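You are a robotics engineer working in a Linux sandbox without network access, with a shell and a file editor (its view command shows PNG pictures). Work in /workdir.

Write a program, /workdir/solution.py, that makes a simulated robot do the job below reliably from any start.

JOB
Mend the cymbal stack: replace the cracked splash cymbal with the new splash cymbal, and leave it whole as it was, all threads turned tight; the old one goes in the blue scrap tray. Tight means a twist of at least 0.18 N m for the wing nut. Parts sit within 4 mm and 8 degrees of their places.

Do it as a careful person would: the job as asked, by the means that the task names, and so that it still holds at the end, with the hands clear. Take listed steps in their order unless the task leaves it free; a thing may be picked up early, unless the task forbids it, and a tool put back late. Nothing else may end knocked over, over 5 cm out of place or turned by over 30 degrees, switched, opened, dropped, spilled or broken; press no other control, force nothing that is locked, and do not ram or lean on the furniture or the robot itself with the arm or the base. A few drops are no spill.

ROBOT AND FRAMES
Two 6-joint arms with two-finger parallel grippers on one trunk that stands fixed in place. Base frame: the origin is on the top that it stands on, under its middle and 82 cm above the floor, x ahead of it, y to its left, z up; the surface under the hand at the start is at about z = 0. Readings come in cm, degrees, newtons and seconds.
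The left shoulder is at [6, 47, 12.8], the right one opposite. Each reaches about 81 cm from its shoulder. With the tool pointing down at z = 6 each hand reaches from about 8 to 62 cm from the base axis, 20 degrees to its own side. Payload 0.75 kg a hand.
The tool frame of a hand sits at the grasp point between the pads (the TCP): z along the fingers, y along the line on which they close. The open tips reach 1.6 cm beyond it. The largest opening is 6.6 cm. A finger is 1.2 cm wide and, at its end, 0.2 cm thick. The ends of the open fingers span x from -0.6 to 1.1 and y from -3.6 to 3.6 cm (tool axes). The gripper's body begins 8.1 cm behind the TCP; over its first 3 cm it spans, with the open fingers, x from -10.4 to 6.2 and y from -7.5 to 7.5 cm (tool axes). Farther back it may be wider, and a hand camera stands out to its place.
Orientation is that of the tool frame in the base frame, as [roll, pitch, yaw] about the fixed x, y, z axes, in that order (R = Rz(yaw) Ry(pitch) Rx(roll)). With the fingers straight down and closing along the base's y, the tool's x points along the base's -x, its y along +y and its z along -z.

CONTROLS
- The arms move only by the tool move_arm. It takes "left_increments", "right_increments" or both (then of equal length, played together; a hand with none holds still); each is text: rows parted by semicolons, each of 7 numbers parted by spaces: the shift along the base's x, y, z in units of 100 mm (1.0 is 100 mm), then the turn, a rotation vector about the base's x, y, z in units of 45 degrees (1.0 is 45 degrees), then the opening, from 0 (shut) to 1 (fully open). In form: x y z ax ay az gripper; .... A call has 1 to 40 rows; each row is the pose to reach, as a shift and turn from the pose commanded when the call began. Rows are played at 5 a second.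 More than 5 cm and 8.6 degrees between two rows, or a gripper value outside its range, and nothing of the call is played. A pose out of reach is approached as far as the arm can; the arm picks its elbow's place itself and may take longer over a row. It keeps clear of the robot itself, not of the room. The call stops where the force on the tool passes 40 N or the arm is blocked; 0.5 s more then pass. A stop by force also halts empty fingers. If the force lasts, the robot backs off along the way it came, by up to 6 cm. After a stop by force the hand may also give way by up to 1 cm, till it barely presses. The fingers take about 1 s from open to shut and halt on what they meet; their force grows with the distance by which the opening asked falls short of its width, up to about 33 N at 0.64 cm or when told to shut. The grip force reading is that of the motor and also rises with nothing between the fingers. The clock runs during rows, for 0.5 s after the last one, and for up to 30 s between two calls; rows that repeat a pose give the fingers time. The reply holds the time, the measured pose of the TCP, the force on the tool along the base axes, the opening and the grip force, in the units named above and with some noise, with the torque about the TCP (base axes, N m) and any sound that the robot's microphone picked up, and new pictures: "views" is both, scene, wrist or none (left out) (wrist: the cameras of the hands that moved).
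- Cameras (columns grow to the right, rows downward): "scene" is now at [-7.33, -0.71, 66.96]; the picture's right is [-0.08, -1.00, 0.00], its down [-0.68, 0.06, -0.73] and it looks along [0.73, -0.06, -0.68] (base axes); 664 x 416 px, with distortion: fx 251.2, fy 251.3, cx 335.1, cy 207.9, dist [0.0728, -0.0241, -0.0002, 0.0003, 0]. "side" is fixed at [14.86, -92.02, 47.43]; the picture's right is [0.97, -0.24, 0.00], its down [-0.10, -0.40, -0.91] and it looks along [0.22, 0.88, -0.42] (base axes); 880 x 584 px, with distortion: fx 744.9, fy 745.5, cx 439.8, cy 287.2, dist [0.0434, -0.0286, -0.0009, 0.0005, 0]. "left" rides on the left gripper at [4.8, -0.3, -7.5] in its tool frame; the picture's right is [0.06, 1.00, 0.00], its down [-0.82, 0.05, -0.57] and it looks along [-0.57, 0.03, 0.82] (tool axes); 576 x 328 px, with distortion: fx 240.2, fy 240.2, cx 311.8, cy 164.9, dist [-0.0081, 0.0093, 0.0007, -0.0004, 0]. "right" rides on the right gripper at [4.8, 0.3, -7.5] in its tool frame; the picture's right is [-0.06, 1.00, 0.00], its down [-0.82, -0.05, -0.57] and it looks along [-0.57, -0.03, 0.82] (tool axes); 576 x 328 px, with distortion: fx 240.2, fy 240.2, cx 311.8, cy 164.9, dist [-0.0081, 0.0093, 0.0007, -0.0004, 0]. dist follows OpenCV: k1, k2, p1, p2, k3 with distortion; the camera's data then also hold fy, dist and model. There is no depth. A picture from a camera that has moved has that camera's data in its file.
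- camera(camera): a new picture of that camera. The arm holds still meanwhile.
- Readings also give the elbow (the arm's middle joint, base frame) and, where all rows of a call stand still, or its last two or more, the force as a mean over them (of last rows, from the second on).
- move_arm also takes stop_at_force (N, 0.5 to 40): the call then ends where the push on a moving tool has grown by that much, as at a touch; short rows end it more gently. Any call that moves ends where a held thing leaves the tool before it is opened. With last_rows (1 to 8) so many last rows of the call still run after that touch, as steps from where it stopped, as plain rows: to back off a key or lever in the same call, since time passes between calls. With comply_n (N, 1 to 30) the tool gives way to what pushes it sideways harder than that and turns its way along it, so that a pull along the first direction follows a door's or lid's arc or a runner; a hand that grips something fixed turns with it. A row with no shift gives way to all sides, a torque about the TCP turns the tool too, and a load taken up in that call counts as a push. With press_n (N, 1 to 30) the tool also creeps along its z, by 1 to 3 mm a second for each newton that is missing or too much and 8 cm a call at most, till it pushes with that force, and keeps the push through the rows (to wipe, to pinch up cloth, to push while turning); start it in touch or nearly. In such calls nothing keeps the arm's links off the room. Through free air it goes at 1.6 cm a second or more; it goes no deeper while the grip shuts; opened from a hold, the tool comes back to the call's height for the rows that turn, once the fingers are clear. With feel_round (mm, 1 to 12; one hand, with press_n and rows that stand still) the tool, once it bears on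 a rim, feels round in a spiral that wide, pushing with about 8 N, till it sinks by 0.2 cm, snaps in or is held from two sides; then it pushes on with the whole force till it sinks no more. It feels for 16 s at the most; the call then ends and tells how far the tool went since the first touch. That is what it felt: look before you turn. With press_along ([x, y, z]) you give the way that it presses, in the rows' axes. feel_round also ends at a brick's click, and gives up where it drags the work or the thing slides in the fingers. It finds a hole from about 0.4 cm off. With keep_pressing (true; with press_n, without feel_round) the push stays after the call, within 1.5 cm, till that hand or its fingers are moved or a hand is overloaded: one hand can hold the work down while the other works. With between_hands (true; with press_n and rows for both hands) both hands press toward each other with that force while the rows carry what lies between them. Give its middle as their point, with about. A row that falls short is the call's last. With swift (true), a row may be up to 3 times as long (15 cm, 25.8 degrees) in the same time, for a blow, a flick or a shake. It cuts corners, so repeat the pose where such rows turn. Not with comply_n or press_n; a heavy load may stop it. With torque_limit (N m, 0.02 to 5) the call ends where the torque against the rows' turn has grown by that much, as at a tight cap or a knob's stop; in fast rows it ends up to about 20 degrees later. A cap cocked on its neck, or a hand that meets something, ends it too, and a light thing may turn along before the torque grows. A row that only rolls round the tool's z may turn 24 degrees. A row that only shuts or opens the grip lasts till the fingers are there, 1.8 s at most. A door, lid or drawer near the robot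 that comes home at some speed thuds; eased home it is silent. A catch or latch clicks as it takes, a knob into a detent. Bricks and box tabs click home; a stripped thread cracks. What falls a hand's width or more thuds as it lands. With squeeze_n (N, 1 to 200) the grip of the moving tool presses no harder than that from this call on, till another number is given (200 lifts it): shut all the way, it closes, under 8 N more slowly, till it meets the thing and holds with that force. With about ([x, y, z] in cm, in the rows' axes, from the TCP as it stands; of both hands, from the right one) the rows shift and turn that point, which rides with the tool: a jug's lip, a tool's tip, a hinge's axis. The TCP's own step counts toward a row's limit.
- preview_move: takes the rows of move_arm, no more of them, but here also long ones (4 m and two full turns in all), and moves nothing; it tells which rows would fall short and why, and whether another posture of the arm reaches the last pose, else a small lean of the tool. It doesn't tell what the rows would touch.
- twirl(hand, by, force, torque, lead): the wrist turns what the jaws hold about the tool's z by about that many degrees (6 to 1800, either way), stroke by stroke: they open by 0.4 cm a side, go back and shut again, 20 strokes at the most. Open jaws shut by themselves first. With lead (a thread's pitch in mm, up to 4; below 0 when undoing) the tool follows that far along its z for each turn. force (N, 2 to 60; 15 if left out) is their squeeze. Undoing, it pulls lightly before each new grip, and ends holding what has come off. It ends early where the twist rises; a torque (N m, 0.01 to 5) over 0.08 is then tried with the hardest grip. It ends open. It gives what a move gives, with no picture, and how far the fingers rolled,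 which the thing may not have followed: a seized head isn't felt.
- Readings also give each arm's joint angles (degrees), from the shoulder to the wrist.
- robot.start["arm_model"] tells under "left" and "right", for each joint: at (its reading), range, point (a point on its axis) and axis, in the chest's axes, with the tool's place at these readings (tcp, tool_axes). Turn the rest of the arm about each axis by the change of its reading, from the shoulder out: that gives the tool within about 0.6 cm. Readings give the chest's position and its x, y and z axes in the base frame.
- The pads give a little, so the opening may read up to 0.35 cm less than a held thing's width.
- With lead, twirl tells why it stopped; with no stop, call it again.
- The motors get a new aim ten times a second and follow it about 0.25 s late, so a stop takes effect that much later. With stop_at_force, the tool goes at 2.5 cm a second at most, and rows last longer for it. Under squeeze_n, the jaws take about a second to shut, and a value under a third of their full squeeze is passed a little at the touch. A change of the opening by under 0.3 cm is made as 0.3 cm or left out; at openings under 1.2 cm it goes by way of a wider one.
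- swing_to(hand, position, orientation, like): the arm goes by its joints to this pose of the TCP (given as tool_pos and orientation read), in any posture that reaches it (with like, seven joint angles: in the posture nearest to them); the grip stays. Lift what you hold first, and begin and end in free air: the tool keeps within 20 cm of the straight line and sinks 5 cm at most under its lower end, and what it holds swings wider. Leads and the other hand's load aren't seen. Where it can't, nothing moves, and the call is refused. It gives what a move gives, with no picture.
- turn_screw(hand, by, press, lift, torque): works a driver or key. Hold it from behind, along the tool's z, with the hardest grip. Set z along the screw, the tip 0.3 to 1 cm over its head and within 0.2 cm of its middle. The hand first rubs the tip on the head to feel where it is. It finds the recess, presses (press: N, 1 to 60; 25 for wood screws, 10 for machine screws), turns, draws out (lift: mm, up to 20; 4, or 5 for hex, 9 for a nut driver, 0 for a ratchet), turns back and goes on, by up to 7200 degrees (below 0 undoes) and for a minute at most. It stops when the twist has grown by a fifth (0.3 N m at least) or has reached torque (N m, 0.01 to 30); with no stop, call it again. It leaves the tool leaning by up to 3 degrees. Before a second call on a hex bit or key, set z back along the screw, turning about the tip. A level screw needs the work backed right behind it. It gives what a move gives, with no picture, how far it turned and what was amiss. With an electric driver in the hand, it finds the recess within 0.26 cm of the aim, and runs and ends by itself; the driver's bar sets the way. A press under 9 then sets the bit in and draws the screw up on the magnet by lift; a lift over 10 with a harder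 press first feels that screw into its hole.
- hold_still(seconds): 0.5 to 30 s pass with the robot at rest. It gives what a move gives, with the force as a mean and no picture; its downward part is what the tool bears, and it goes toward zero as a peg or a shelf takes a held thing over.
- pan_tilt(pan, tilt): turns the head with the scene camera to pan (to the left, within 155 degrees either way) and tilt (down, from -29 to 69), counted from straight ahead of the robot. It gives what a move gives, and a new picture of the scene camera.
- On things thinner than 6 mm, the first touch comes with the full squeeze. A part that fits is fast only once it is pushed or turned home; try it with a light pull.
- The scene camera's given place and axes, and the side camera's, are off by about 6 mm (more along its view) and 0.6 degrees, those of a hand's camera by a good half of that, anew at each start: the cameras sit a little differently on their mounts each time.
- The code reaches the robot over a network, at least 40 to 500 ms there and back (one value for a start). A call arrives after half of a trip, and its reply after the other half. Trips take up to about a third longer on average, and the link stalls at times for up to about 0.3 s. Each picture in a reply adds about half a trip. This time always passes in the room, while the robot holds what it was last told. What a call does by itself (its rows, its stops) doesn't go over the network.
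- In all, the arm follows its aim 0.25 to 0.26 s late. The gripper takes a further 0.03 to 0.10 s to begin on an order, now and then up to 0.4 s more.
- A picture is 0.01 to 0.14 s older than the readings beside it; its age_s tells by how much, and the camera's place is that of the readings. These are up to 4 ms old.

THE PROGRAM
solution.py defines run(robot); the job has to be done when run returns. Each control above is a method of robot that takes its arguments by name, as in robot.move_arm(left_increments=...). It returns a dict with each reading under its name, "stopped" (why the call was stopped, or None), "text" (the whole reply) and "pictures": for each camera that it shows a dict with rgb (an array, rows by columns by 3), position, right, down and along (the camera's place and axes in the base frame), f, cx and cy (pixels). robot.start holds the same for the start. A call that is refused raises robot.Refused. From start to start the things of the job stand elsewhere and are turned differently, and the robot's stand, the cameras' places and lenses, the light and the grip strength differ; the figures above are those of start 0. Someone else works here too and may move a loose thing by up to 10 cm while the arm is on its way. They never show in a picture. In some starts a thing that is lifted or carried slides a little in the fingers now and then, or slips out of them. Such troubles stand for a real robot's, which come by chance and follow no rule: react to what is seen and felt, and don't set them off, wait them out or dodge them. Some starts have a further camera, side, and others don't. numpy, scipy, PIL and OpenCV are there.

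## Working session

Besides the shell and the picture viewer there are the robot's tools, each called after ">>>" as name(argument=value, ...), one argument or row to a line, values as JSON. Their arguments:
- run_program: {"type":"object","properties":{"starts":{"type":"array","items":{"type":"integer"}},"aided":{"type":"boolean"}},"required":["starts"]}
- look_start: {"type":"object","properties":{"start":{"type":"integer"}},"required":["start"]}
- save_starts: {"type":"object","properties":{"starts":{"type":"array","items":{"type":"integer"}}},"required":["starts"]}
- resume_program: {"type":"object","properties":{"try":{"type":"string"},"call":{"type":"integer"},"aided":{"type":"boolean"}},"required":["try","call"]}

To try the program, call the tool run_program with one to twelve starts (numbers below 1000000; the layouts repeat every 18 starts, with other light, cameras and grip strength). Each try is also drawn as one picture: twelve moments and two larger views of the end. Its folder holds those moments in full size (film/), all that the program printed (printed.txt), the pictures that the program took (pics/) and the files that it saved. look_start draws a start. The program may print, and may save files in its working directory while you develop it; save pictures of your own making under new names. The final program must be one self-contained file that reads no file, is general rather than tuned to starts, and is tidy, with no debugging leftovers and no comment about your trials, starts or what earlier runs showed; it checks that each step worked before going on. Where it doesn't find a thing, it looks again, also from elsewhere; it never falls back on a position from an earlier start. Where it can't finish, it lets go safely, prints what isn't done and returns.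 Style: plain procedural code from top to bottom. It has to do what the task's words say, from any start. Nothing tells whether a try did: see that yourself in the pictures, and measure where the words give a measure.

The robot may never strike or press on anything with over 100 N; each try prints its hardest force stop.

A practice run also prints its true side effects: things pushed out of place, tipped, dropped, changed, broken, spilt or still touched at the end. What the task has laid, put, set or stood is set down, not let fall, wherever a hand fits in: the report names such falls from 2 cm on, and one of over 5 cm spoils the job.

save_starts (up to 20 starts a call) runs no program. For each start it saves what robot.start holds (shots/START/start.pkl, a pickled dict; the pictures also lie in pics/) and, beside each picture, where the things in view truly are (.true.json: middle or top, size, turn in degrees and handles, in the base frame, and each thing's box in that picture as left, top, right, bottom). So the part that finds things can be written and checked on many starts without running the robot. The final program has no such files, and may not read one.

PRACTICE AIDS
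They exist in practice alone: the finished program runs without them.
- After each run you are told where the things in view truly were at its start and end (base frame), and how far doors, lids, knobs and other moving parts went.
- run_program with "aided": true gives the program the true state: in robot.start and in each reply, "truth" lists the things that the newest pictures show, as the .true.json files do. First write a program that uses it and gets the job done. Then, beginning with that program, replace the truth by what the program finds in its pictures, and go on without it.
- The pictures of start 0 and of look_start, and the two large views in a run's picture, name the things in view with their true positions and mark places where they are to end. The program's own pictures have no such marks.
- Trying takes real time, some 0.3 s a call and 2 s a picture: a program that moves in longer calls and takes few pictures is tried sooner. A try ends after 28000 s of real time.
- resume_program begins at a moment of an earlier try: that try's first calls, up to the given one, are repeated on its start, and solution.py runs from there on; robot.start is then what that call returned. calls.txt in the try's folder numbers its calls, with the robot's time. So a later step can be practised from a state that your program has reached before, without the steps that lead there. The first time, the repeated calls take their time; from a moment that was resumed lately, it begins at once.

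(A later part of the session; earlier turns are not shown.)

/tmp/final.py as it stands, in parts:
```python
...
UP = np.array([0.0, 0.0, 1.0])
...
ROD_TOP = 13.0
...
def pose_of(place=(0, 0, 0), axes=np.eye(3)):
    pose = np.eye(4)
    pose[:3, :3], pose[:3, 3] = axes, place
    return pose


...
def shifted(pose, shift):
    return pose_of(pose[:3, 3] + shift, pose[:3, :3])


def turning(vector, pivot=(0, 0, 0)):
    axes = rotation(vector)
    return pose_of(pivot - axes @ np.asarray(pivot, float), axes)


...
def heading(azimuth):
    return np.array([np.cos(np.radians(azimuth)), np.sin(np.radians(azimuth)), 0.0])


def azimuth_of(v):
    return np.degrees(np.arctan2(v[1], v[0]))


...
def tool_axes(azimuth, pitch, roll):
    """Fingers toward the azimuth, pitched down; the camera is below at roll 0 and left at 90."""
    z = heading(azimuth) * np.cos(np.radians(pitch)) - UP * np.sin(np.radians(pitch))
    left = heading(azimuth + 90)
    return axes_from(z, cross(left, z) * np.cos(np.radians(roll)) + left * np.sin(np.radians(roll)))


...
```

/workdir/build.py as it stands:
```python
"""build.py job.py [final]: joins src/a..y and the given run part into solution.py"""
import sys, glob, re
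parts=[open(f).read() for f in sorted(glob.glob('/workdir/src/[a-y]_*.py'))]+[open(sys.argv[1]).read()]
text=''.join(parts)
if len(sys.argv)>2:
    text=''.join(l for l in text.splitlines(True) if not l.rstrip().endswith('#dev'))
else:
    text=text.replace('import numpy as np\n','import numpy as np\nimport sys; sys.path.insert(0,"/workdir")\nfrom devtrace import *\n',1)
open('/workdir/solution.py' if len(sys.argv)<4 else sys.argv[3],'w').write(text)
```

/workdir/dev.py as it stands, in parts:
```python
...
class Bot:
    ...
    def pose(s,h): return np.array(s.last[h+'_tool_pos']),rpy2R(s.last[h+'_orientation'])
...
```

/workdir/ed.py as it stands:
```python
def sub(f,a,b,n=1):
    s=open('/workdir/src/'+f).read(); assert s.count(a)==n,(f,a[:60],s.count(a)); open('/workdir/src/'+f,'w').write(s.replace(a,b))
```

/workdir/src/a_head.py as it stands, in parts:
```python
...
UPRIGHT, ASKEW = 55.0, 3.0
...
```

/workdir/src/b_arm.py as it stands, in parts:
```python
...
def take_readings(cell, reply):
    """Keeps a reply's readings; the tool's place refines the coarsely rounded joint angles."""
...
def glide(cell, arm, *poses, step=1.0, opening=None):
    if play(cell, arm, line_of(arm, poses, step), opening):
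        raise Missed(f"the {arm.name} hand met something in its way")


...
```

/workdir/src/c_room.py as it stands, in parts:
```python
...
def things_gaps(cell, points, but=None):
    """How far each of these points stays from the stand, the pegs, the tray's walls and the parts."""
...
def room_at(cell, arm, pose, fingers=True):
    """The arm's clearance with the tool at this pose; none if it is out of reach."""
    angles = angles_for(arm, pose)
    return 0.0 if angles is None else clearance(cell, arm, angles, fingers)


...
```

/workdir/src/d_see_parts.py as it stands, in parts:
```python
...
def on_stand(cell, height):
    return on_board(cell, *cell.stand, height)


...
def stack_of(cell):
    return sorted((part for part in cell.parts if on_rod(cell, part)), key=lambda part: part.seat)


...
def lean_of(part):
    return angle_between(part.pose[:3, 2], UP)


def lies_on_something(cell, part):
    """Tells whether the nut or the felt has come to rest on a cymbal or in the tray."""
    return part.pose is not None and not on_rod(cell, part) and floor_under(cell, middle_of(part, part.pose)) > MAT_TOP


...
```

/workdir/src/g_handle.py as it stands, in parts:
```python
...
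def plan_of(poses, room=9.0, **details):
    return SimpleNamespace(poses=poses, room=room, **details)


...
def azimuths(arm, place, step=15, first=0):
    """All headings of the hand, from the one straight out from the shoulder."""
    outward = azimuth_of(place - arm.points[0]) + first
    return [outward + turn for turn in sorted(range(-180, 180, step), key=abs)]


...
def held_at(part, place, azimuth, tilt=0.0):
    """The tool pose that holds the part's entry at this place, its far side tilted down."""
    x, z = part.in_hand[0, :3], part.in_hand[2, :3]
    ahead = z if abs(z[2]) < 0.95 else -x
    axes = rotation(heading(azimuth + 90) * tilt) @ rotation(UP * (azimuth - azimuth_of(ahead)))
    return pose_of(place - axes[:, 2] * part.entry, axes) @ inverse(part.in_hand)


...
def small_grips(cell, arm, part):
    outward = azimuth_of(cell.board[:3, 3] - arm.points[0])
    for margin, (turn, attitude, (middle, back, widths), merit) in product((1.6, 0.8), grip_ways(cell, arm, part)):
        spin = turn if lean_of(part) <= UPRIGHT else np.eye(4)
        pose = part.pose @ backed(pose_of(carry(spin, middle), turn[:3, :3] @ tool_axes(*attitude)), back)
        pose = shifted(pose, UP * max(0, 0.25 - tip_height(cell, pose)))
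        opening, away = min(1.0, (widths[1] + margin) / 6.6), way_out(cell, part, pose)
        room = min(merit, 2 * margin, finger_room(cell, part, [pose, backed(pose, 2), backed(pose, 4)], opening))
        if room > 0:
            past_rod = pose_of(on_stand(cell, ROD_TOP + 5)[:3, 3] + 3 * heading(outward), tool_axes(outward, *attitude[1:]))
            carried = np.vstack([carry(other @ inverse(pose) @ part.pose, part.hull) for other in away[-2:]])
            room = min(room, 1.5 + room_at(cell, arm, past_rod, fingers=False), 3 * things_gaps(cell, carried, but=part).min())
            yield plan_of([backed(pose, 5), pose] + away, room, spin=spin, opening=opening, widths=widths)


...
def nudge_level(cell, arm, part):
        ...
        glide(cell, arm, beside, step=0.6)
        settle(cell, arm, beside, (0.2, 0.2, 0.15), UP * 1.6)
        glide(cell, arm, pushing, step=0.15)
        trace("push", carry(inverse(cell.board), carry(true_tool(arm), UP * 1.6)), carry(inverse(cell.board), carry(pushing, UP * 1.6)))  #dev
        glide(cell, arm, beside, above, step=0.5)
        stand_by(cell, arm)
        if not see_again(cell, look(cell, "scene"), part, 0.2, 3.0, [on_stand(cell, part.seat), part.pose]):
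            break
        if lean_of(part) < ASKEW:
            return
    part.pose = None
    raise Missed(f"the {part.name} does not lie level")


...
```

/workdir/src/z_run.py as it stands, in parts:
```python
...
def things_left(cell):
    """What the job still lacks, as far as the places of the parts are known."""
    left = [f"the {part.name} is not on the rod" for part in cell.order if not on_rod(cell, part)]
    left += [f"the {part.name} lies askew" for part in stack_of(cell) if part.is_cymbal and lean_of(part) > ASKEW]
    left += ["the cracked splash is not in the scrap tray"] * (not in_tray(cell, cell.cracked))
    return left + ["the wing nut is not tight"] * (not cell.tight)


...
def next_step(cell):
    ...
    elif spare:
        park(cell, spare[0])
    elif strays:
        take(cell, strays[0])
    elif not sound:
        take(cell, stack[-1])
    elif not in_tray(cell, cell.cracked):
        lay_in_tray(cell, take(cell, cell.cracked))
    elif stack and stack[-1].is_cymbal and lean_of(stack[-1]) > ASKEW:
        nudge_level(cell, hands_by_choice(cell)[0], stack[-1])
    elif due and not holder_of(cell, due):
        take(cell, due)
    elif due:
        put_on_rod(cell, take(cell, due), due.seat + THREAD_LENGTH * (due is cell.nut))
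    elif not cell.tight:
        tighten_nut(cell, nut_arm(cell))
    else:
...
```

```bash
cd /workdir && python build.py src/z_run.py final /tmp/final.py && python chk.py /tmp/final.py && awk 'length>120 {print NR": "length": "$0}' /tmp/final.py
```

```text
unused: []
lines 2093 long [370, 1408] False
264: 124:     position, orientation, angles = (cell.reply[f"{arm.name}_{key}"] for key in ("tool_pos", "orientation", "joint angles"))
370: 126: FINGER_SECTIONS = np.array([(-6.2, -2.4, 2.6, 2.5), (-4.2, -2.0, 3.0, 2.5), (-1.5, -1.4, 1.8, 1.3), (1.7, -0.45, 0.95, 0.25)])
1374: 123:         spins = [turning(UP * (azimuth - azimuth_of(part.pose[:3, 0]))) for azimuth in azimuths(arm, part.pose[:3, 3], 10)]
1406: 124:             past_rod = pose_of(on_stand(cell, ROD_TOP + 5)[:3, 3] + 3 * heading(outward), tool_axes(outward, *attitude[1:]))
1408: 127:             room = min(room, 1.5 + room_at(cell, arm, past_rod, fingers=False), 3 * things_gaps(cell, carried, but=part).min())
1446: 121:     """The tool pose that sets the part, turned as in this pose, on the ground, or as near it as the fingertips allow."""
1577: 124:             glide(cell, arm, *(shifted(pressing, radius * heading(turn)) for turn in range(0, 400, 45)), pressing, step=0.2)
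1653: 122:     plans = (plan_of([held_at(arm.held, place, azimuth, 35)]) for place in places for azimuth in azimuths(arm, place)[:3])
2019: 121:     sound = stack == cell.order[:len(stack)] and not any(part.is_cymbal and lean_of(part) > ASKEW for part in stack[:-1])
```

```bash
cd /workdir && ls runs | grep -E "142|114|152|126|176"; ls -d runs/*142*/* | head -20
```

```text
065_start114
066_start114
067_start126
068_start114
069_start142
074_start152
077_start176
runs/069_start142/c_142_385.9.pkl
runs/069_start142/c_149_402.0.pkl
runs/069_start142/c_159_433.9.pkl
runs/069_start142/c_160_437.3.pkl
runs/069_start142/c_60_177.5.pkl
runs/069_start142/calls.txt
runs/069_start142/film
runs/069_start142/film.png
runs/069_start142/log.pkl
runs/069_start142/n_0062_1_again.pkl
runs/069_start142/n_0142_2_held.pkl
runs/069_start142/n_0144_3_held.pkl
runs/069_start142/n_0149_4_again.pkl
runs/069_start142/n_0153_5_again.pkl
runs/069_start142/n_0165_6_again.pkl
runs/069_start142/n_0174_7_again.pkl
runs/069_start142/n_0178_8_again.pkl
runs/069_start142/n_0183_9_again.pkl
runs/069_start142/n_0186_10_again.pkl
runs/069_start142/n_0188_11_again.pkl
```

```bash
cd /workdir && cat runs/069_start142/printed.txt | cut -c1-200; ./tr 069_start142 "STEP|LOST|MISSED|NOTE|TEXT|plan" 200 | tail -40; ls runs/069_start142/film
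```

```text
Setback: the bell cymbal slipped out of the fingers.
Stopped, because the bell cymbal was not found again. Not done: the new splash is not on the rod; the bell cymbal is not on the rod; the wing nut is not on the rod; the cracked splash is not in the sc
60 t178 STEP ['cracked', 'felt', 'bell', 'nut'] lost [] held [None, None]
62 t182 NOTE again nut true [ 0.   0.  12.4] tilt 0 yaw -90.00 err [-0.02 -0.03 -0.03]
142 t386 NOTE held nut true [ 0.  -0.1 16.5] tilt 0 yaw -69.00 err [-0.01  0.   -0.1 ]
142 t386 STEP ['cracked', 'felt', 'bell'] lost [] held [None, 'nut']
142 t386 plan right {'room': (2.1558411481758175)}
144 t392 NOTE held nut true [-12.9  -7.1   6.9] tilt 0 yaw -28.00 err [-0.01 -0.04 -0.07]
149 t402 NOTE again nut true [-12.8  -7.1   2.2] tilt 0 yaw -28.00 err [ 0.03  0.02 -0.15]
149 t402 STEP ['cracked', 'felt', 'bell'] lost [] held [None, None]
150 t407 plan left {'room': (1.9043537953453813), 'azimuth': -120, 'pitch': 18, 'roll': 90}
153 t416 NOTE again bell true [ 0.  0. 10.] tilt 0 yaw -90.00 err [-0.   -0.01  0.08]
159 t434 STEP ['cracked', 'felt'] lost [] held ['bell', None]
159 t434 plan left {'room': (4.184556104913398)}
160 t437 LOST bell 0.00 [31.1  -1.44 16.69]
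160 t437 MISSED the bell slipped out of the fingers
160 t437 STEP ['cracked', 'felt'] lost ['bell'] held [None, None]
165 t450 NOTE again bell true [-6.1  7.7  4.8] tilt 27 yaw -124.00 err [ 3.46 -3.46 12.4 ]
174 t473 NOTE again bell true [-6.1  7.7  4.8] tilt 27 yaw -124.00 err [ 3.51 -3.45 12.58]
178 t484 NOTE again bell true [-6.1  7.7  4.8] tilt 27 yaw -124.00 err [12.64  4.74 -2.92]
183 t498 NOTE again bell true [-6.1  7.7  4.8] tilt 27 yaw -124.00 err [ 3.11 -3.34 12.57]
186 t508 NOTE again bell true [-6.1  7.7  4.8] tilt 27 yaw -124.00 err [ 1.34 -0.46 -3.12]
188 t512 NOTE again bell true [-6.1  7.7  4.8] tilt 27 yaw -124.00 err [ 1.07 -0.24 -3.23]
191 t522 NOTE again bell true [-6.1  7.7  4.8] tilt 27 yaw -124.00 err [ 3.08 -3.54 12.14]
196 t535 NOTE again bell true [-6.1  7.7  4.8] tilt 27 yaw -124.00 err [-1.23  4.48 -2.91]
199 t544 NOTE again bell true [-6.1  7.7  4.8] tilt 27 yaw -124.00 err [ 3.67 -3.92 11.94]
201 t548 NOTE again bell true [-6.1  7.7  4.8] tilt 27 yaw -124.00 err [ -7.63 -10.04  -3.06]
207 t565 NOTE again bell true [-6.1  7.7  4.8] tilt 27 yaw -124.00 err [ 3.26 -3.37 11.97]
209 t568 NOTE again bell true [-6.1  7.7  4.8] tilt 27 yaw -124.00 err [-1.49 13.5  -2.87]
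211 t573 NOTE again bell true [-6.1  7.7  4.8] tilt 27 yaw -124.00 err [-1.43 12.98 -2.82]
214 t581 NOTE again bell true [-6.1  7.7  4.8] tilt 27 yaw -124.00 err [ 3.56 -3.55 12.92]
220 t593 NOTE again bell true [-6.1  7.7  4.8] tilt 27 yaw -124.00 err [ 3.32 -3.52 12.59]
224 t602 NOTE again bell true [-6.1  7.7  4.8] tilt 27 yaw -124.00 err [  8.08 -51.82  -3.59]
227 t609 NOTE again bell true [-6.1  7.7  4.8] tilt 27 yaw -124.00 err [ 3.32 -3.52 12.59]
229 t613 NOTE again bell true [-6.1  7.7  4.8] tilt 27 yaw -124.00 err [11.09  9.1  -3.02]
231 t618 NOTE again bell true [-6.1  7.7  4.8] tilt 27 yaw -124.00 err [12.53  8.94 -2.98]
00_0s.png
01_16s.png
02_44s.png
03_84s.png
04_118s.png
05_151s.png
06_201s.png
07_253s.png
08_321s.png
09_420s.png
10_528s.png
11_623s.png
```

View /workdir/runs/069_start142/film.png

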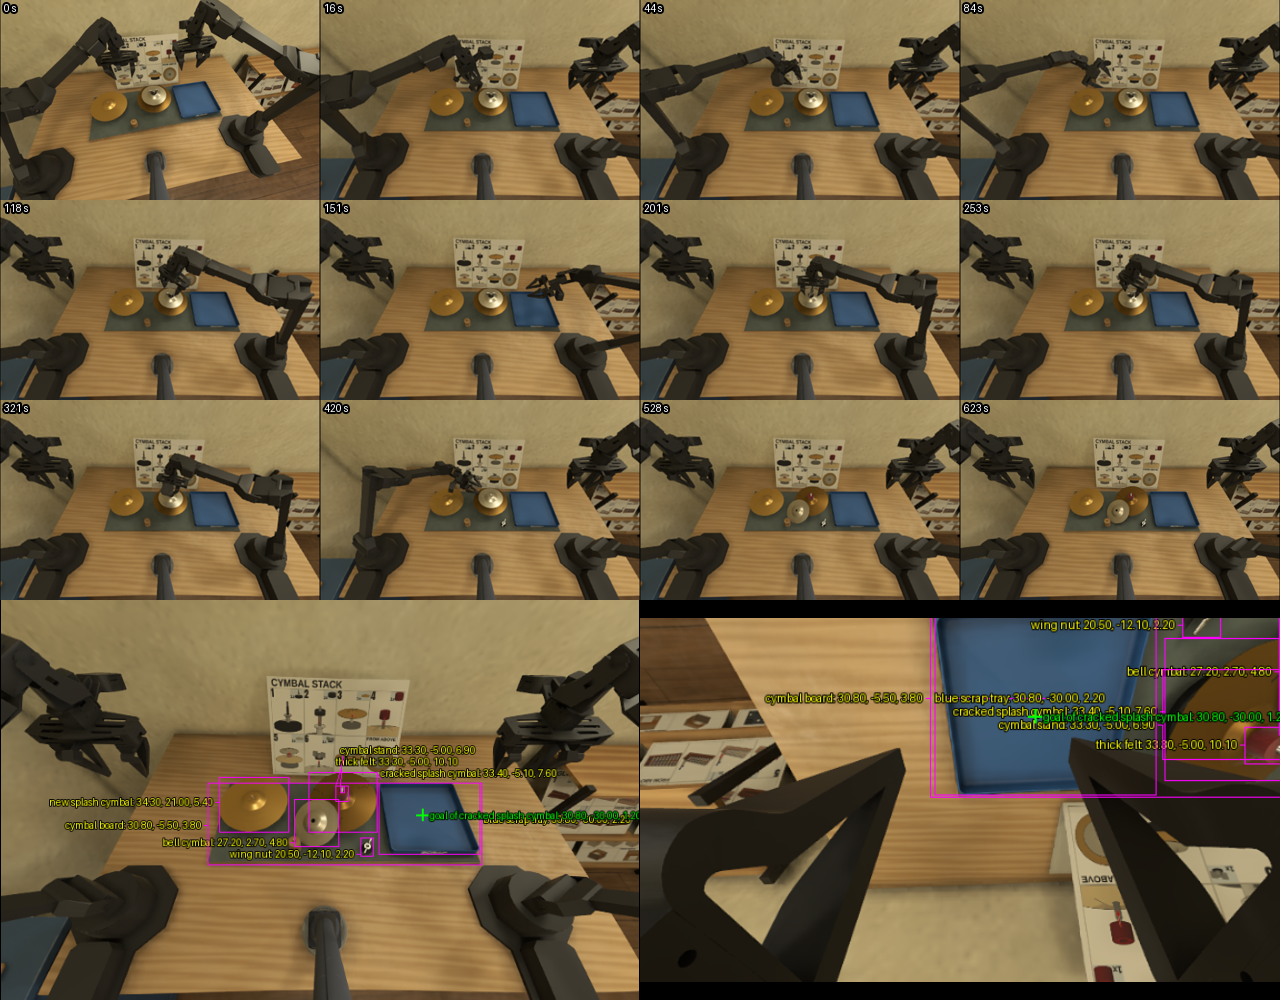

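```bash
cd /workdir && cat > /tmp/e1.py <<'EOF'
from ed import sub
sub('b_arm.py','''    position, orientation, angles = (cell.reply[f"{arm.name}_{key}"] for key in ("tool_pos", "orientation", "joint angles"))
    arm.command, arm.in_step = arm.angles, True
    take_readings(cell, cell.robot.swing_to(hand=arm.name, position=position, orientation=orientation, like=angles))
''','''    place, turn, angles = (cell.reply[f"{arm.name}_{key}"] for key in ("tool_pos", "orientation", "joint angles"))
    arm.command, arm.in_step = arm.angles, True
    take_readings(cell, cell.robot.swing_to(hand=arm.name, position=place, orientation=turn, like=angles))
''')
sub('c_room.py','''FINGER_SECTIONS = np.array([(-6.2, -2.4, 2.6, 2.5), (-4.2, -2.0, 3.0, 2.5), (-1.5, -1.4, 1.8, 1.3), (1.7, -0.45, 0.95, 0.25)])
''','''FINGER_SECTIONS = np.array([(-6.2, -2.4, 2.6, 2.5), (-4.2, -2.0, 3.0, 2.5),
                            (-1.5, -1.4, 1.8, 1.3), (1.7, -0.45, 0.95, 0.25)])
''')
sub('g_handle.py','''        spins = [turning(UP * (azimuth - azimuth_of(part.pose[:3, 0]))) for azimuth in azimuths(arm, part.pose[:3, 3], 10)]
''','''        facing = azimuth_of(part.pose[:3, 0])
        spins = [turning(UP * (azimuth - facing)) for azimuth in azimuths(arm, part.pose[:3, 3], 10)]
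''')
sub('g_handle.py','''    outward = azimuth_of(cell.board[:3, 3] - arm.points[0])
    for margin,''','''    """Plans for taking the felt or the nut. The grip has to suit the later move to the rod as well."""
    outward = azimuth_of(cell.board[:3, 3] - arm.points[0])
    past_rod = on_stand(cell, ROD_TOP + 5)[:3, 3] + 3 * heading(outward)
    for margin,''')
sub('g_handle.py','''            past_rod = pose_of(on_stand(cell, ROD_TOP + 5)[:3, 3] + 3 * heading(outward), tool_axes(outward, *attitude[1:]))
''','''            later = room_at(cell, arm, pose_of(past_rod, tool_axes(outward, *attitude[1:])), fingers=False)
''')
sub('g_handle.py','''            room = min(room, 1.5 + room_at(cell, arm, past_rod, fingers=False), 3 * things_gaps(cell, carried, but=part).min())
''','''            room = min(room, 1.5 + later, 3 * things_gaps(cell, carried, but=part).min())
''')
sub('g_handle.py','''    """The tool pose that sets the part, turned as in this pose, on the ground, or as near it as the fingertips allow."""''',
'''    """The tool pose that sets the part, so turned, on the ground, or as near it as the fingertips allow."""''')
sub('g_handle.py','''            glide(cell, arm, *(shifted(pressing, radius * heading(turn)) for turn in range(0, 400, 45)), pressing, step=0.2)
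''','''            circle = [shifted(pressing, radius * heading(turn)) for turn in range(0, 400, 45)]
            glide(cell, arm, *circle, pressing, step=0.2)
''')
sub('g_handle.py','''    plans = (plan_of([held_at(arm.held, place, azimuth, 35)]) for place in places for azimuth in azimuths(arm, place)[:3])
''','''    plans = (plan_of([held_at(arm.held, place, azimuth, 35)])
             for place in places for azimuth in azimuths(arm, place)[:3])
''')
sub('z_run.py','''    sound = stack == cell.order[:len(stack)] and not any(part.is_cymbal and lean_of(part) > ASKEW for part in stack[:-1])
''','''    sound = stack == cell.order[:len(stack)] and not any(map(is_askew, stack[:-1]))
''')
sub('z_run.py','''    elif stack and stack[-1].is_cymbal and lean_of(stack[-1]) > ASKEW:''','''    elif stack and is_askew(stack[-1]):''')
sub('z_run.py','''for part in stack_of(cell) if part.is_cymbal and lean_of(part) > ASKEW]''','''for part in stack_of(cell) if is_askew(part)]''')
sub('d_see_parts.py','''def lies_on_something(''','''def is_askew(part):
    return part.is_cymbal and lean_of(part) > ASKEW


def lies_on_something(''')
sub('g_handle.py','''        if lean_of(part) < ASKEW:''','''        if not is_askew(part):''')
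EOF
python /tmp/e1.py 2>&1 || PYTHONPATH=/workdir:$PYTHONPATH python /tmp/e1.py; python build.py src/z_run.py final /tmp/final.py && python chk.py /tmp/final.py && awk 'length>120 {print NR": "length": "$0}' /tmp/final.py; grep -n "^# ---" /tmp/final.py; grep -n -B3 "^# ---" /tmp/final.py | grep -v "^--" | cut -c1-60
```

```text
unused: []
lines 2103 long [] False
45:# ---------------------------------------------------------------------------------- geometry
132:# -------------------------------------------------------------------------------- the arms
361:# ---------------------------------------------------------------------- keeping clear of things
556:# ------------------------------------------------------------------------------------ seeing
826:# ------------------------------------------------------------------------------------- the parts
943:# ----------------------------------------------------- finding the board, learning the arms' errors
1065:# ------------------------------------------------------------------------- finding the parts again
1288:# ------------------------------------------------------------------------ taking and setting down
1772:# ------------------------------------------------------------------------------- turning the nut
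1956:# --------------------------------------------------------------------------------------- the job
42-    """A step did not work and can be tried again."""
43-
44-
45:# -------------------------------------------------------
129-    return axes_from(z, cross(left, z) * np.cos(np.radia
130-
131-
132:# ------------------------------------------------------
358-    return send_rows(cell, arm, [arm.command] * rows, op
359-
360-
361:# ------------------------------------------------------
553-    raise Missed(f"the {arm.name} arm finds no clear way
554-
555-
556:# ------------------------------------------------------
823-    return turn @ np.diag(np.array(sizes, float) ** 2) @
824-
825-
826:# ------------------------------------------------------
940-    return np.abs(pose[:2, 3]).max() < 5 and pose[2, 3] 
941-
942-
943:# ----------------------------------------------------- 
1062-        raise Unfinished(f"the {arm.name} hand's camera
1063-
1064-
1065:# -----------------------------------------------------
1285-        return None
1286-    before, cell.tray = cell.tray, pose
1287-    return np.linalg.norm(pose[:3, 3] - before[:3, 3])
1288:# -----------------------------------------------------
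1769-                return glide(cell, arm, backed(true_too
1770-
1771-
1772:# -----------------------------------------------------
1953-    cell.tight = firm == 2
1954-    if not cell.tight:
1955-        raise Unfinished("the wing nut does not get tig
1956:# -----------------------------------------------------
```

```bash
cd /workdir && printf '\n\n' >> src/f_find.py && printf '\n\n' >> src/h_nut.py && python build.py src/z_run.py final && python chk.py && grep -n -B3 "^# ---" solution.py | grep -v "^--" | cut -c1-50 | tail -16; grep -n -i -E "trace|note\(|truth|dev|checkpoint|open\(|pickle|start [0-9]|run [0-9]" solution.py; cp solution.py old/final_078.py
```

```text
unused: []
lines 2107 long [] False
1062-        raise Unfinished(f"the {arm.name} han
1063-
1064-
1065:# -------------------------------------------
1287-    return np.linalg.norm(pose[:3, 3] - befor
1288-
1289-
1290:# -------------------------------------------
1771-                return glide(cell, arm, backe
1772-
1773-
1774:# -------------------------------------------
1957-        raise Unfinished("the wing nut does n
1958-
1959-
1960:# -------------------------------------------
```

>>> run_program(
  starts=[182,183,184,185,186,187,188,189,190,191,192,193],
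)

```text
start 182: the program ran to its end; ended at 1010 s after 467 calls; force stops 0; side effects: none; picture: runs/078_start182/film.png
truly, at the start (base frame, cm): new splash cymbal middle [29.3, 26.0, 5.4], turned -90.0 degrees; bell cymbal middle [28.3, 0.0, 10.0], turned -90.0 degrees; wing nut middle [28.3, 0.0, 12.4], turned -90.0 degrees; cracked splash cymbal middle [28.3, 0.0, 7.2], turned -90.0 degrees; scrap top [25.8, -25.0, 1.2], turned -90.0 degrees; cymbal stand middle [28.3, 0.0, 6.9], turned -90.0 degrees; cymbal leaflet middle [52.1, -0.6, 13.3], turned -90.0 degrees; blue scrap tray middle [25.8, -25.0, 2.2], turned -90.0 degrees; cymbal board middle [25.8, -0.5, 3.8], turned -90.0 degrees
truly, at the end (base frame, cm): new splash cymbal middle [28.2, 0.1, 7.2], turned -45.0 degrees; thick felt middle [28.3, 0.0, 9.5], turned -149.0 degrees; bell cymbal middle [28.2, -0.2, 10.0], turned -86.0 degrees; wing nut middle [28.3, 0.0, 12.3], turned 67.0 degrees; cracked splash cymbal middle [27.2, -24.6, 2.4], turned -72.0 degrees; scrap top [25.9, -25.0, 1.2], turned -90.0 degrees; blue scrap tray middle [25.9, -25.0, 2.2], turned -90.0 degrees
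Done: the new splash is on the stack, the wing nut is tight, the cracked splash is in the tray.

start 183: the program ran to its end; ended at 911 s after 449 calls; force stops 0; side effects: none; picture: runs/078_start183/film.png
truly, at the start (base frame, cm): new splash cymbal middle [39.3, 21.0, 5.4], turned -90.0 degrees; bell cymbal middle [38.3, -5.0, 10.0], turned -90.0 degrees; wing nut middle [38.3, -5.0, 12.4], turned -90.0 degrees; cracked splash cymbal middle [38.3, -5.0, 7.2], turned -90.0 degrees; scrap top [35.8, -30.0, 1.2], turned -90.0 degrees; cymbal stand middle [38.3, -5.0, 6.9], turned -90.0 degrees; cymbal board middle [35.8, -5.5, 3.8], turned -90.0 degrees; blue scrap tray middle [35.8, -30.0, 2.2], turned -90.0 degrees; cymbal leaflet middle [62.1, -7.3, 13.3], turned -88.0 degrees
truly, at the end (base frame, cm): new splash cymbal middle [38.2, -4.9, 7.2], turned -89.0 degrees; thick felt middle [38.3, -5.0, 9.5], turned -156.0 degrees; bell cymbal middle [38.2, -5.1, 10.0], turned -90.0 degrees; wing nut middle [38.3, -5.0, 12.3], turned 51.0 degrees; cracked splash cymbal middle [37.3, -30.0, 2.4], turned -68.0 degrees; scrap top [35.9, -30.0, 1.2], turned -90.0 degrees; blue scrap tray middle [35.9, -30.0, 2.2], turned -90.0 degrees; cymbal stand middle [38.3, -5.0, 6.9], turned -90.0 degrees
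Done: the new splash is on the stack, the wing nut is tight, the cracked splash is in the tray.

start 184: the program ran to its end; ended at 1175 s after 542 calls; force stops 0; side effects: none; picture: runs/078_start184/film.png
truly, at the start (base frame, cm): new splash cymbal middle [29.3, 26.0, 5.4], turned -90.0 degrees; bell cymbal middle [28.3, 0.0, 10.0], turned -90.0 degrees; wing nut middle [28.3, 0.0, 12.4], turned -90.0 degrees; cracked splash cymbal middle [28.3, 0.0, 7.2], turned -90.0 degrees; scrap top [25.8, -25.0, 1.2], turned -90.0 degrees; blue scrap tray middle [25.8, -25.0, 2.2], turned -90.0 degrees; cymbal stand middle [28.3, 0.0, 6.9], turned -90.0 degrees; cymbal board middle [25.8, -0.5, 3.8], turned -90.0 degrees; cymbal leaflet middle [52.8, 3.1, 13.3], turned -92.0 degrees
truly, at the end (base frame, cm): new splash cymbal middle [28.2, 0.2, 7.2], turned -66.0 degrees; thick felt middle [28.4, 0.0, 9.5], turned 145.0 degrees; bell cymbal middle [28.2, 0.0, 10.0], turned -75.0 degrees; wing nut middle [28.3, 0.1, 12.3], turned -35.0 degrees; cracked splash cymbal middle [27.1, -25.4, 2.4], turned -61.0 degrees; scrap top [25.9, -25.0, 1.2], turned -90.0 degrees; blue scrap tray middle [25.9, -25.0, 2.2], turned -90.0 degrees
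Setback: the wing nut is not where it was.
Setback: the wing nut did not go over the rod.
Done: the new splash is on the stack, the wing nut is tight, the cracked splash is in the tray.

start 185: the program ran to its end; ended at 1025 s after 462 calls; force stops 0; side effects: none; picture: runs/078_start185/film.png
truly, at the start (base frame, cm): new splash cymbal middle [29.3, 26.0, 5.4], turned -90.0 degrees; bell cymbal middle [28.3, 0.0, 10.0], turned -90.0 degrees; wing nut middle [28.3, 0.0, 12.4], turned -90.0 degrees; cracked splash cymbal middle [28.3, 0.0, 7.2], turned -90.0 degrees; scrap top [25.8, -25.0, 1.2], turned -90.0 degrees; cymbal stand middle [28.3, 0.0, 6.9], turned -90.0 degrees; cymbal leaflet middle [51.4, 3.2, 13.3], turned -89.0 degrees; cymbal board middle [25.8, -0.5, 3.8], turned -90.0 degrees; blue scrap tray middle [25.8, -25.0, 2.2], turned -90.0 degrees
truly, at the end (base frame, cm): new splash cymbal middle [28.2, 0.1, 7.2], turned -76.0 degrees; thick felt middle [28.3, 0.0, 9.5], turned 147.0 degrees; bell cymbal middle [28.2, -0.1, 10.0], turned -75.0 degrees; wing nut middle [28.3, 0.0, 12.3], turned 61.0 degrees; cracked splash cymbal middle [27.2, -24.5, 2.4], turned -74.0 degrees; scrap top [25.9, -25.0, 1.2], turned -90.0 degrees; blue scrap tray middle [25.9, -25.0, 2.2], turned -90.0 degrees
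Done: the new splash is on the stack, the wing nut is tight, the cracked splash is in the tray.

start 186: the program ran to its end; ended at 962 s after 463 calls; force stops 0; side effects: none; picture: runs/078_start186/film.png
truly, at the start (base frame, cm): new splash cymbal middle [29.3, 26.0, 5.4], turned -90.0 degrees; bell cymbal middle [28.3, 0.0, 10.0], turned -90.0 degrees; wing nut middle [28.3, 0.0, 12.4], turned -90.0 degrees; cracked splash cymbal middle [28.3, 0.0, 7.2], turned -90.0 degrees; scrap top [25.8, -25.0, 1.2], turned -90.0 degrees; cymbal leaflet middle [51.3, -0.6, 13.3], turned -89.0 degrees; cymbal stand middle [28.3, 0.0, 6.9], turned -90.0 degrees; blue scrap tray middle [25.8, -25.0, 2.2], turned -90.0 degrees; cymbal board middle [25.8, -0.5, 3.8], turned -90.0 degrees
truly, at the end (base frame, cm): new splash cymbal middle [28.2, 0.1, 7.2], turned -56.0 degrees; bell cymbal middle [28.2, -0.1, 10.0], turned -74.0 degrees; wing nut middle [28.3, 0.0, 12.3], turned 115.0 degrees; cracked splash cymbal middle [27.2, -24.5, 2.4], turned -72.0 degrees; scrap top [25.9, -25.0, 1.2], turned -90.0 degrees; blue scrap tray middle [25.9, -25.0, 2.2], turned -90.0 degrees
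Done: the new splash is on the stack, the wing nut is tight, the cracked splash is in the tray.

start 187: the program ran to its end; ended at 929 s after 457 calls; force stops 0; side effects: none; picture: runs/078_start187/film.png
truly, at the start (base frame, cm): new splash cymbal middle [29.3, 26.0, 5.4], turned -90.0 degrees; bell cymbal middle [28.3, 0.0, 10.0], turned -90.0 degrees; wing nut middle [28.3, 0.0, 12.4], turned -90.0 degrees; cracked splash cymbal middle [28.3, 0.0, 7.2], turned -90.0 degrees; scrap top [25.8, -25.0, 1.2], turned -90.0 degrees; cymbal leaflet middle [52.1, -6.9, 13.3], turned -90.0 degrees; cymbal stand middle [28.3, 0.0, 6.9], turned -90.0 degrees; blue scrap tray middle [25.8, -25.0, 2.2], turned -90.0 degrees; cymbal board middle [25.8, -0.5, 3.8], turned -90.0 degrees
truly, at the end (base frame, cm): new splash cymbal middle [28.2, 0.1, 7.2], turned -68.0 degrees; thick felt middle [28.3, 0.1, 9.5], turned -156.0 degrees; bell cymbal middle [28.3, 0.0, 10.0], turned -72.0 degrees; wing nut middle [28.3, 0.0, 12.3], turned 108.0 degrees; cracked splash cymbal middle [27.1, -25.1, 2.4], turned -65.0 degrees; scrap top [25.8, -25.0, 1.2], turned -90.0 degrees; blue scrap tray middle [25.8, -25.0, 2.2], turned -90.0 degrees; cymbal leaflet middle [52.1, -6.9, 13.3], turned -90.0 degrees
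Done: the new splash is on the stack, the wing nut is tight, the cracked splash is in the tray.

start 188: the program ran to its end; ended at 977 s after 473 calls; force stops 0; side effects: none; picture: runs/078_start188/film.png
truly, at the start (base frame, cm): new splash cymbal middle [29.3, 26.0, 5.4], turned -90.0 degrees; bell cymbal middle [28.3, 0.0, 10.0], turned -90.0 degrees; wing nut middle [28.3, 0.0, 12.4], turned -90.0 degrees; cracked splash cymbal middle [28.3, 0.0, 7.2], turned -90.0 degrees; scrap top [25.8, -25.0, 1.2], turned -90.0 degrees; cymbal stand middle [28.3, 0.0, 6.9], turned -90.0 degrees; cymbal board middle [25.8, -0.5, 3.8], turned -90.0 degrees; blue scrap tray middle [25.8, -25.0, 2.2], turned -90.0 degrees; cymbal leaflet middle [52.1, -8.5, 13.3], turned -87.0 degrees
truly, at the end (base frame, cm): new splash cymbal middle [28.3, 0.1, 7.2], turned -75.0 degrees; bell cymbal middle [28.4, 0.0, 10.0], turned -76.0 degrees; wing nut middle [28.3, 0.0, 12.3], turned 115.0 degrees; cracked splash cymbal middle [27.4, -23.8, 2.4], turned -79.0 degrees; scrap top [25.8, -25.0, 1.2], turned -90.0 degrees; blue scrap tray middle [25.8, -25.0, 2.2], turned -90.0 degrees
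Done: the new splash is on the stack, the wing nut is tight, the cracked splash is in the tray.

start 189: the program ran to its end; ended at 931 s after 455 calls; force stops 0; side effects: none; picture: runs/078_start189/film.png
truly, at the start (base frame, cm): new splash cymbal middle [29.3, 26.0, 5.4], turned -90.0 degrees; bell cymbal middle [28.3, 0.0, 10.0], turned -90.0 degrees; wing nut middle [28.3, 0.0, 12.4], turned -90.0 degrees; cracked splash cymbal middle [28.3, 0.0, 7.2], turned -90.0 degrees; scrap top [25.8, -25.0, 1.2], turned -90.0 degrees; cymbal leaflet middle [53.1, -11.0, 13.3], turned -91.0 degrees; cymbal stand middle [28.3, 0.0, 6.9], turned -90.0 degrees; blue scrap tray middle [25.8, -25.0, 2.2], turned -90.0 degrees; cymbal board middle [25.8, -0.5, 3.8], turned -90.0 degrees
truly, at the end (base frame, cm): new splash cymbal middle [28.2, 0.1, 7.2], turned -54.0 degrees; bell cymbal middle [28.3, -0.1, 10.0], turned -75.0 degrees; wing nut middle [28.3, 0.0, 12.3], turned 114.0 degrees; cracked splash cymbal middle [27.2, -24.6, 2.4], turned -62.0 degrees; scrap top [25.8, -25.0, 1.2], turned -90.0 degrees; blue scrap tray middle [25.8, -25.0, 2.2], turned -90.0 degrees; cymbal leaflet middle [53.1, -11.0, 13.3], turned -91.0 degrees
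Done: the new splash is on the stack, the wing nut is tight, the cracked splash is in the tray.

start 190: the program ran to its end; ended at 562 s after 237 calls; force stops 0; side effects: none; picture: runs/078_start190/film.png
truly, at the start (base frame, cm): new splash cymbal middle [34.3, 21.0, 5.4], turned -90.0 degrees; bell cymbal middle [33.3, -5.0, 10.0], turned -90.0 degrees; wing nut middle [33.3, -5.0, 12.4], turned -90.0 degrees; cracked splash cymbal middle [33.3, -5.0, 7.2], turned -90.0 degrees; scrap top [30.8, -30.0, 1.2], turned -90.0 degrees; cymbal stand middle [33.3, -5.0, 6.9], turned -90.0 degrees; cymbal board middle [30.8, -5.5, 3.8], turned -90.0 degrees; cymbal leaflet middle [56.6, -2.9, 13.3], turned -91.0 degrees; blue scrap tray middle [30.8, -30.0, 2.2], turned -90.0 degrees
truly, at the end (base frame, cm): new splash cymbal middle [34.3, 21.0, 5.4], turned -90.0 degrees; thick felt middle [33.3, -5.0, 10.1], turned -87.0 degrees; bell cymbal middle [28.3, 2.9, 4.9], turned -141.0 degrees; wing nut middle [20.3, -12.2, 2.2], turned -97.0 degrees; cracked splash cymbal middle [33.5, -5.1, 7.6], turned -89.0 degrees; scrap top [30.8, -30.0, 1.2], turned -90.0 degrees; blue scrap tray middle [30.8, -30.0, 2.2], turned -90.0 degrees; cymbal stand middle [33.3, -5.0, 6.9], turned -90.0 degrees; cymbal board middle [30.8, -5.5, 3.8], turned -90.0 degrees
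Setback: the bell cymbal slipped out of the fingers.
Stopped, because the bell cymbal was not found again. Not done: the new splash is not on the rod; the bell cymbal is not on the rod; the wing nut is not on the rod; the cracked splash is not in the scrap tray; the wing nut is not tight.

start 191: the program ran to its end; ended at 1059 s after 477 calls; force stops 0; side effects: none; picture: runs/078_start191/film.png
truly, at the start (base frame, cm): new splash cymbal middle [29.3, 26.0, 5.4], turned -90.0 degrees; bell cymbal middle [28.3, 0.0, 10.0], turned -90.0 degrees; wing nut middle [28.3, 0.0, 12.4], turned -90.0 degrees; cracked splash cymbal middle [28.3, 0.0, 7.2], turned -90.0 degrees; scrap top [25.8, -25.0, 1.2], turned -90.0 degrees; blue scrap tray middle [25.8, -25.0, 2.2], turned -90.0 degrees; cymbal stand middle [28.3, 0.0, 6.9], turned -90.0 degrees; cymbal leaflet middle [52.2, -3.4, 13.3], turned -87.0 degrees; cymbal board middle [25.8, -0.5, 3.8], turned -90.0 degrees
truly, at the end (base frame, cm): new splash cymbal middle [28.2, 0.2, 7.2], turned -66.0 degrees; bell cymbal middle [28.2, 0.0, 10.0], turned -75.0 degrees; wing nut middle [28.3, 0.1, 12.3], turned 119.0 degrees; cracked splash cymbal middle [27.1, -24.8, 2.4], turned -61.0 degrees; scrap top [25.8, -25.0, 1.2], turned -90.0 degrees; blue scrap tray middle [25.8, -25.0, 2.2], turned -90.0 degrees
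Setback: the right arm has no room for the next move.
Done: the new splash is on the stack, the wing nut is tight, the cracked splash is in the tray.

start 192: the program ran to its end; ended at 1048 s after 466 calls; force stops 0; side effects: none; picture: runs/078_start192/film.png
truly, at the start (base frame, cm): new splash cymbal middle [29.3, 26.0, 5.4], turned -90.0 degrees; bell cymbal middle [28.3, 0.0, 10.0], turned -90.0 degrees; wing nut middle [28.3, 0.0, 12.4], turned -90.0 degrees; cracked splash cymbal middle [28.3, 0.0, 7.2], turned -90.0 degrees; scrap top [25.8, -25.0, 1.2], turned -90.0 degrees; cymbal stand middle [28.3, 0.0, 6.9], turned -90.0 degrees; cymbal board middle [25.8, -0.5, 3.8], turned -90.0 degrees; cymbal leaflet middle [51.9, 0.5, 13.3], turned -91.0 degrees; blue scrap tray middle [25.8, -25.0, 2.2], turned -90.0 degrees
truly, at the end (base frame, cm): new splash cymbal middle [28.2, 0.2, 7.2], turned -85.0 degrees; bell cymbal middle [28.2, 0.0, 10.0], turned -62.0 degrees; wing nut middle [28.2, 0.1, 12.3], turned 128.0 degrees; cracked splash cymbal middle [27.3, -25.1, 2.4], turned -57.0 degrees; scrap top [25.8, -25.0, 1.2], turned -90.0 degrees; blue scrap tray middle [25.8, -25.0, 2.2], turned -90.0 degrees
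Done: the new splash is on the stack, the wing nut is tight, the cracked splash is in the tray.

start 193: the program ran to its end; ended at 562 s after 229 calls; force stops 0; side effects: none; picture: runs/078_start193/film.png
truly, at the start (base frame, cm): new splash cymbal middle [29.3, 26.0, 5.4], turned -90.0 degrees; bell cymbal middle [28.3, 0.0, 10.0], turned -90.0 degrees; wing nut middle [28.3, 0.0, 12.4], turned -90.0 degrees; cracked splash cymbal middle [28.3, 0.0, 7.2], turned -90.0 degrees; scrap top [25.8, -25.0, 1.2], turned -90.0 degrees; cymbal stand middle [28.3, 0.0, 6.9], turned -90.0 degrees; cymbal leaflet middle [52.6, -4.7, 13.3], turned -92.0 degrees; blue scrap tray middle [25.8, -25.0, 2.2], turned -90.0 degrees; cymbal board middle [25.8, -0.5, 3.8], turned -90.0 degrees
truly, at the end (base frame, cm): new splash cymbal middle [29.5, 26.0, 5.7], turned -93.0 degrees; thick felt middle [28.3, 0.0, 9.6], turned -90.0 degrees; bell cymbal middle [18.1, 21.3, 2.3], turned -28.0 degrees; wing nut middle [15.3, -7.1, 2.2], turned -28.0 degrees; cracked splash cymbal middle [28.3, 0.0, 7.3], turned -90.0 degrees; scrap top [25.8, -25.0, 1.2], turned -90.0 degrees; blue scrap tray middle [25.8, -25.0, 2.2], turned -90.0 degrees
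Setback: the bell cymbal slipped out of the fingers.
Stopped, because the bell cymbal was not found again. Not done: the new splash is not on the rod; the bell cymbal is not on the rod; the wing nut is not on the rod; the cracked splash is not in the scrap tray; the wing nut is not tight.
```

View /workdir/runs/078_start193/film.png

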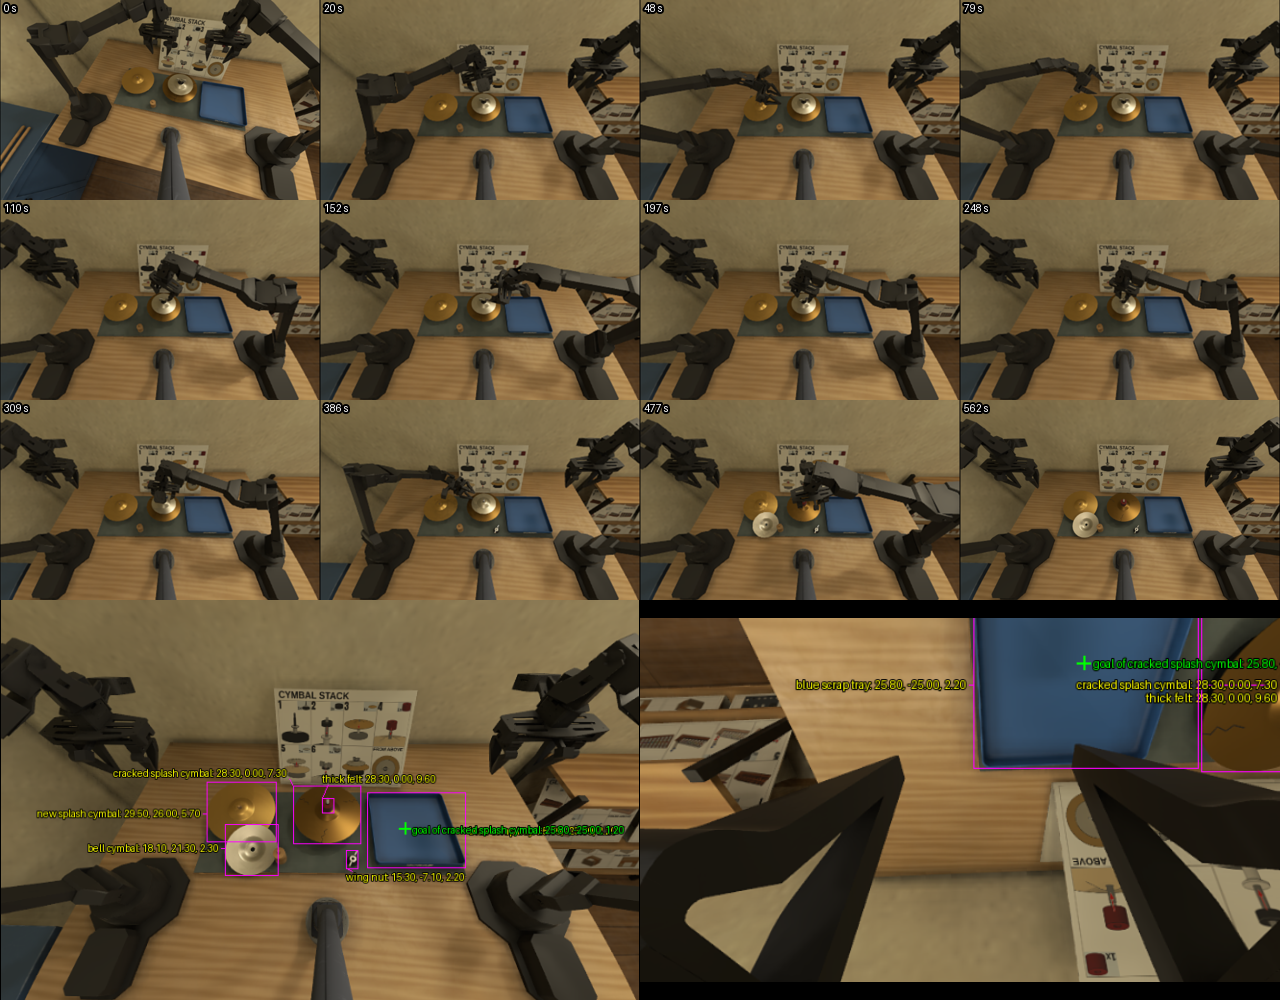

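```bash
cd /workdir
for s in 190 193; do grep -n "" runs/078_start$s/calls.txt | sed -n 150,172p | cut -c1-160; echo; done
```

```text
150:150 354.6 s camera
151:151 358.6 s move_arm
152:152 364.3 s move_arm
153:153 366.8 s move_arm
154:154 367.1 s camera
155:155 367.6 s camera
156:156 369.7 s move_arm
157:157 371.9 s move_arm
158:158 374.2 s move_arm
159:159 376.2 s move_arm
160:160 380.8 s move_arm
161:161 383.9 s move_arm
162:162 384.1 s camera
163:163 385.4 s swing_to
164:164 390.0 s move_arm
165:165 393.4 s move_arm
166:166 393.6 s camera
167:167 396.1 s move_arm
168:168 396.3 s camera
169:169 400.5 s move_arm
170:170 400.8 s camera
171:171 406.1 s move_arm
172:172 409.3 s move_arm

150:150 381.7 s move_arm
151:151 382.0 s camera
152:152 384.2 s move_arm
153:153 385.9 s move_arm
154:154 388.1 s move_arm
155:155 390.6 s move_arm
156:156 392.7 s move_arm
157:157 397.1 s move_arm
158:158 402.0 s move_arm
159:159 402.3 s camera
160:160 403.7 s swing_to
161:161 408.4 s move_arm
162:162 410.4 s move_arm
163:163 410.8 s camera
164:164 413.1 s move_arm
165:165 413.5 s camera
166:166 417.8 s move_arm
167:167 418.1 s camera
168:168 422.8 s move_arm
169:169 426.0 s move_arm
170:170 426.4 s camera
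171:171 430.7 s move_arm
172:172 434.1 s move_arm
```

```bash
cd /workdir && cat sl.py; for r in 065 067 069 074 075 077; do python sl.py $r; done 2>&1 | cut -c1-230 | grep -E "bell|new|crack" | head -60
```

```text
import glob,re,sys,numpy as np
pat=sys.argv[1:] or ['05[68]','063','065']
for p in pat:
  for r in sorted(glob.glob(f'runs/{p}_start*')):
    out=[]; name=None
    for l in open(r+'/trace.txt'):
        m=re.match(r'(\d+) t\d+ fit (\w+ \w+)',l)
        if m: name=m[2]
        m=re.match(r'(\d+) t\d+ held change \[(.*)\]',l)
        if m:
            v=np.array(m[2].split(),float); cy='cymbal' in name or 'splash' in name
            if np.linalg.norm(v[:3])>(.9 if cy else .45) or np.linalg.norm(v[3:])>7: out.append(f'{m[1]} {name.split()[0]} {v[:3].round(1)} {v[3:].round().astype(int)}')
        if 'LOST' in l or 'MISSED' in l: out.append(l.strip()[:60])
    if out: print(r[5:],' | '.join(out[:6]))
065_start115 149 wing [-0.1 -0.   0.8] [0 1 0] | 227 new [-1.2 -0.   0. ] [ 0 -5  2] | 297 wing [ 0.4  0.1 -0.5] [-2  5 -1] | 304 t726 MISSED the wing nut did not go over the rod | 318 wing [ 0.3 -0.  -0.5] [-1  6 -2] | 322 wing [
065_start118 209 bell [0.6 0.  0.8] [0 2 1] | 304 wing [0.4 0.  1.7] [ 0 -1 -1] | 311 wing [-0.4 -0.1  0.4] [ 2 -6 -3]
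065_start120 158 wing [-0.  -0.   1.1] [ 0 -3  0] | 222 bell [-0.6  0.1  0.8] [-1 -2  1]
065_start122 148 wing [0.1 0.  0.5] [-1 -4 -2] | 268 bell [-1.1  0.2  0.7] [-1 -4  2] | 282 t683 MISSED the wing nut is not where it was | 295 wing [-0.5 -0.1  1. ] [ 2 -6  1] | 299 wing [ 0.8  0.1 -0.1] [-2  9 -3]
067_start127 216 bell [-0.4  0.   0.8] [-1 -1  0] | 298 t758 MISSED the wing nut is not where it was
067_start133 267 bell [-0.8  0.4  0.1] [-1 -2 -1]
069_start137 149 t345 MISSED dropped on purpose | 226 new [0.2 0.1 1.2] [-1  0 -1]
069_start138 157 t369 MISSED dropped on purpose | 234 new [-1.   0.   0.2] [ 0 -4  2] | 298 wing [-0.   0.   0.6] [ 0 -3  0] | 300 wing [0.2 0.1 0.3] [ 9 -9  0] | 315 t821 LOST wing nut 0.00 [32.9  50.2   3.34] | 315 t821 MISSED t
069_start142 160 t437 LOST bell cymbal 0.00 [31.1  -1.44 16.69] | 160 t437 MISSED the bell cymbal slipped out of the fingers
074_start152 220 new [0.3 0.  0.9] [ 0  0 -1] | 286 t679 MISSED the wing nut is not where it was | 298 t716 LOST wing nut 0.00 [16.19 -9.54  5.76] | 298 t716 MISSED the wing nut slipped out of the fingers
074_start156 222 new [1.4 0.1 1. ] [-1  5  1]
075_start161 308 t709 MISSED the bell cymbal does not lie level | 339 t790 MISSED the bell cymbal does not lie level | 370 t870 MISSED the bell cymbal does not lie level | 401 t950 MISSED the bell cymbal does not lie level | 432 t
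075_start162 220 new [ 0.2 -0.4  1.2] [ 2  1 -1]
077_start175 263 bell [-0.8  0.1  0.5] [-1 -3  1]
077_start181 231 new [-4.3  0.  -1.2] [  2 -17  -3]
```

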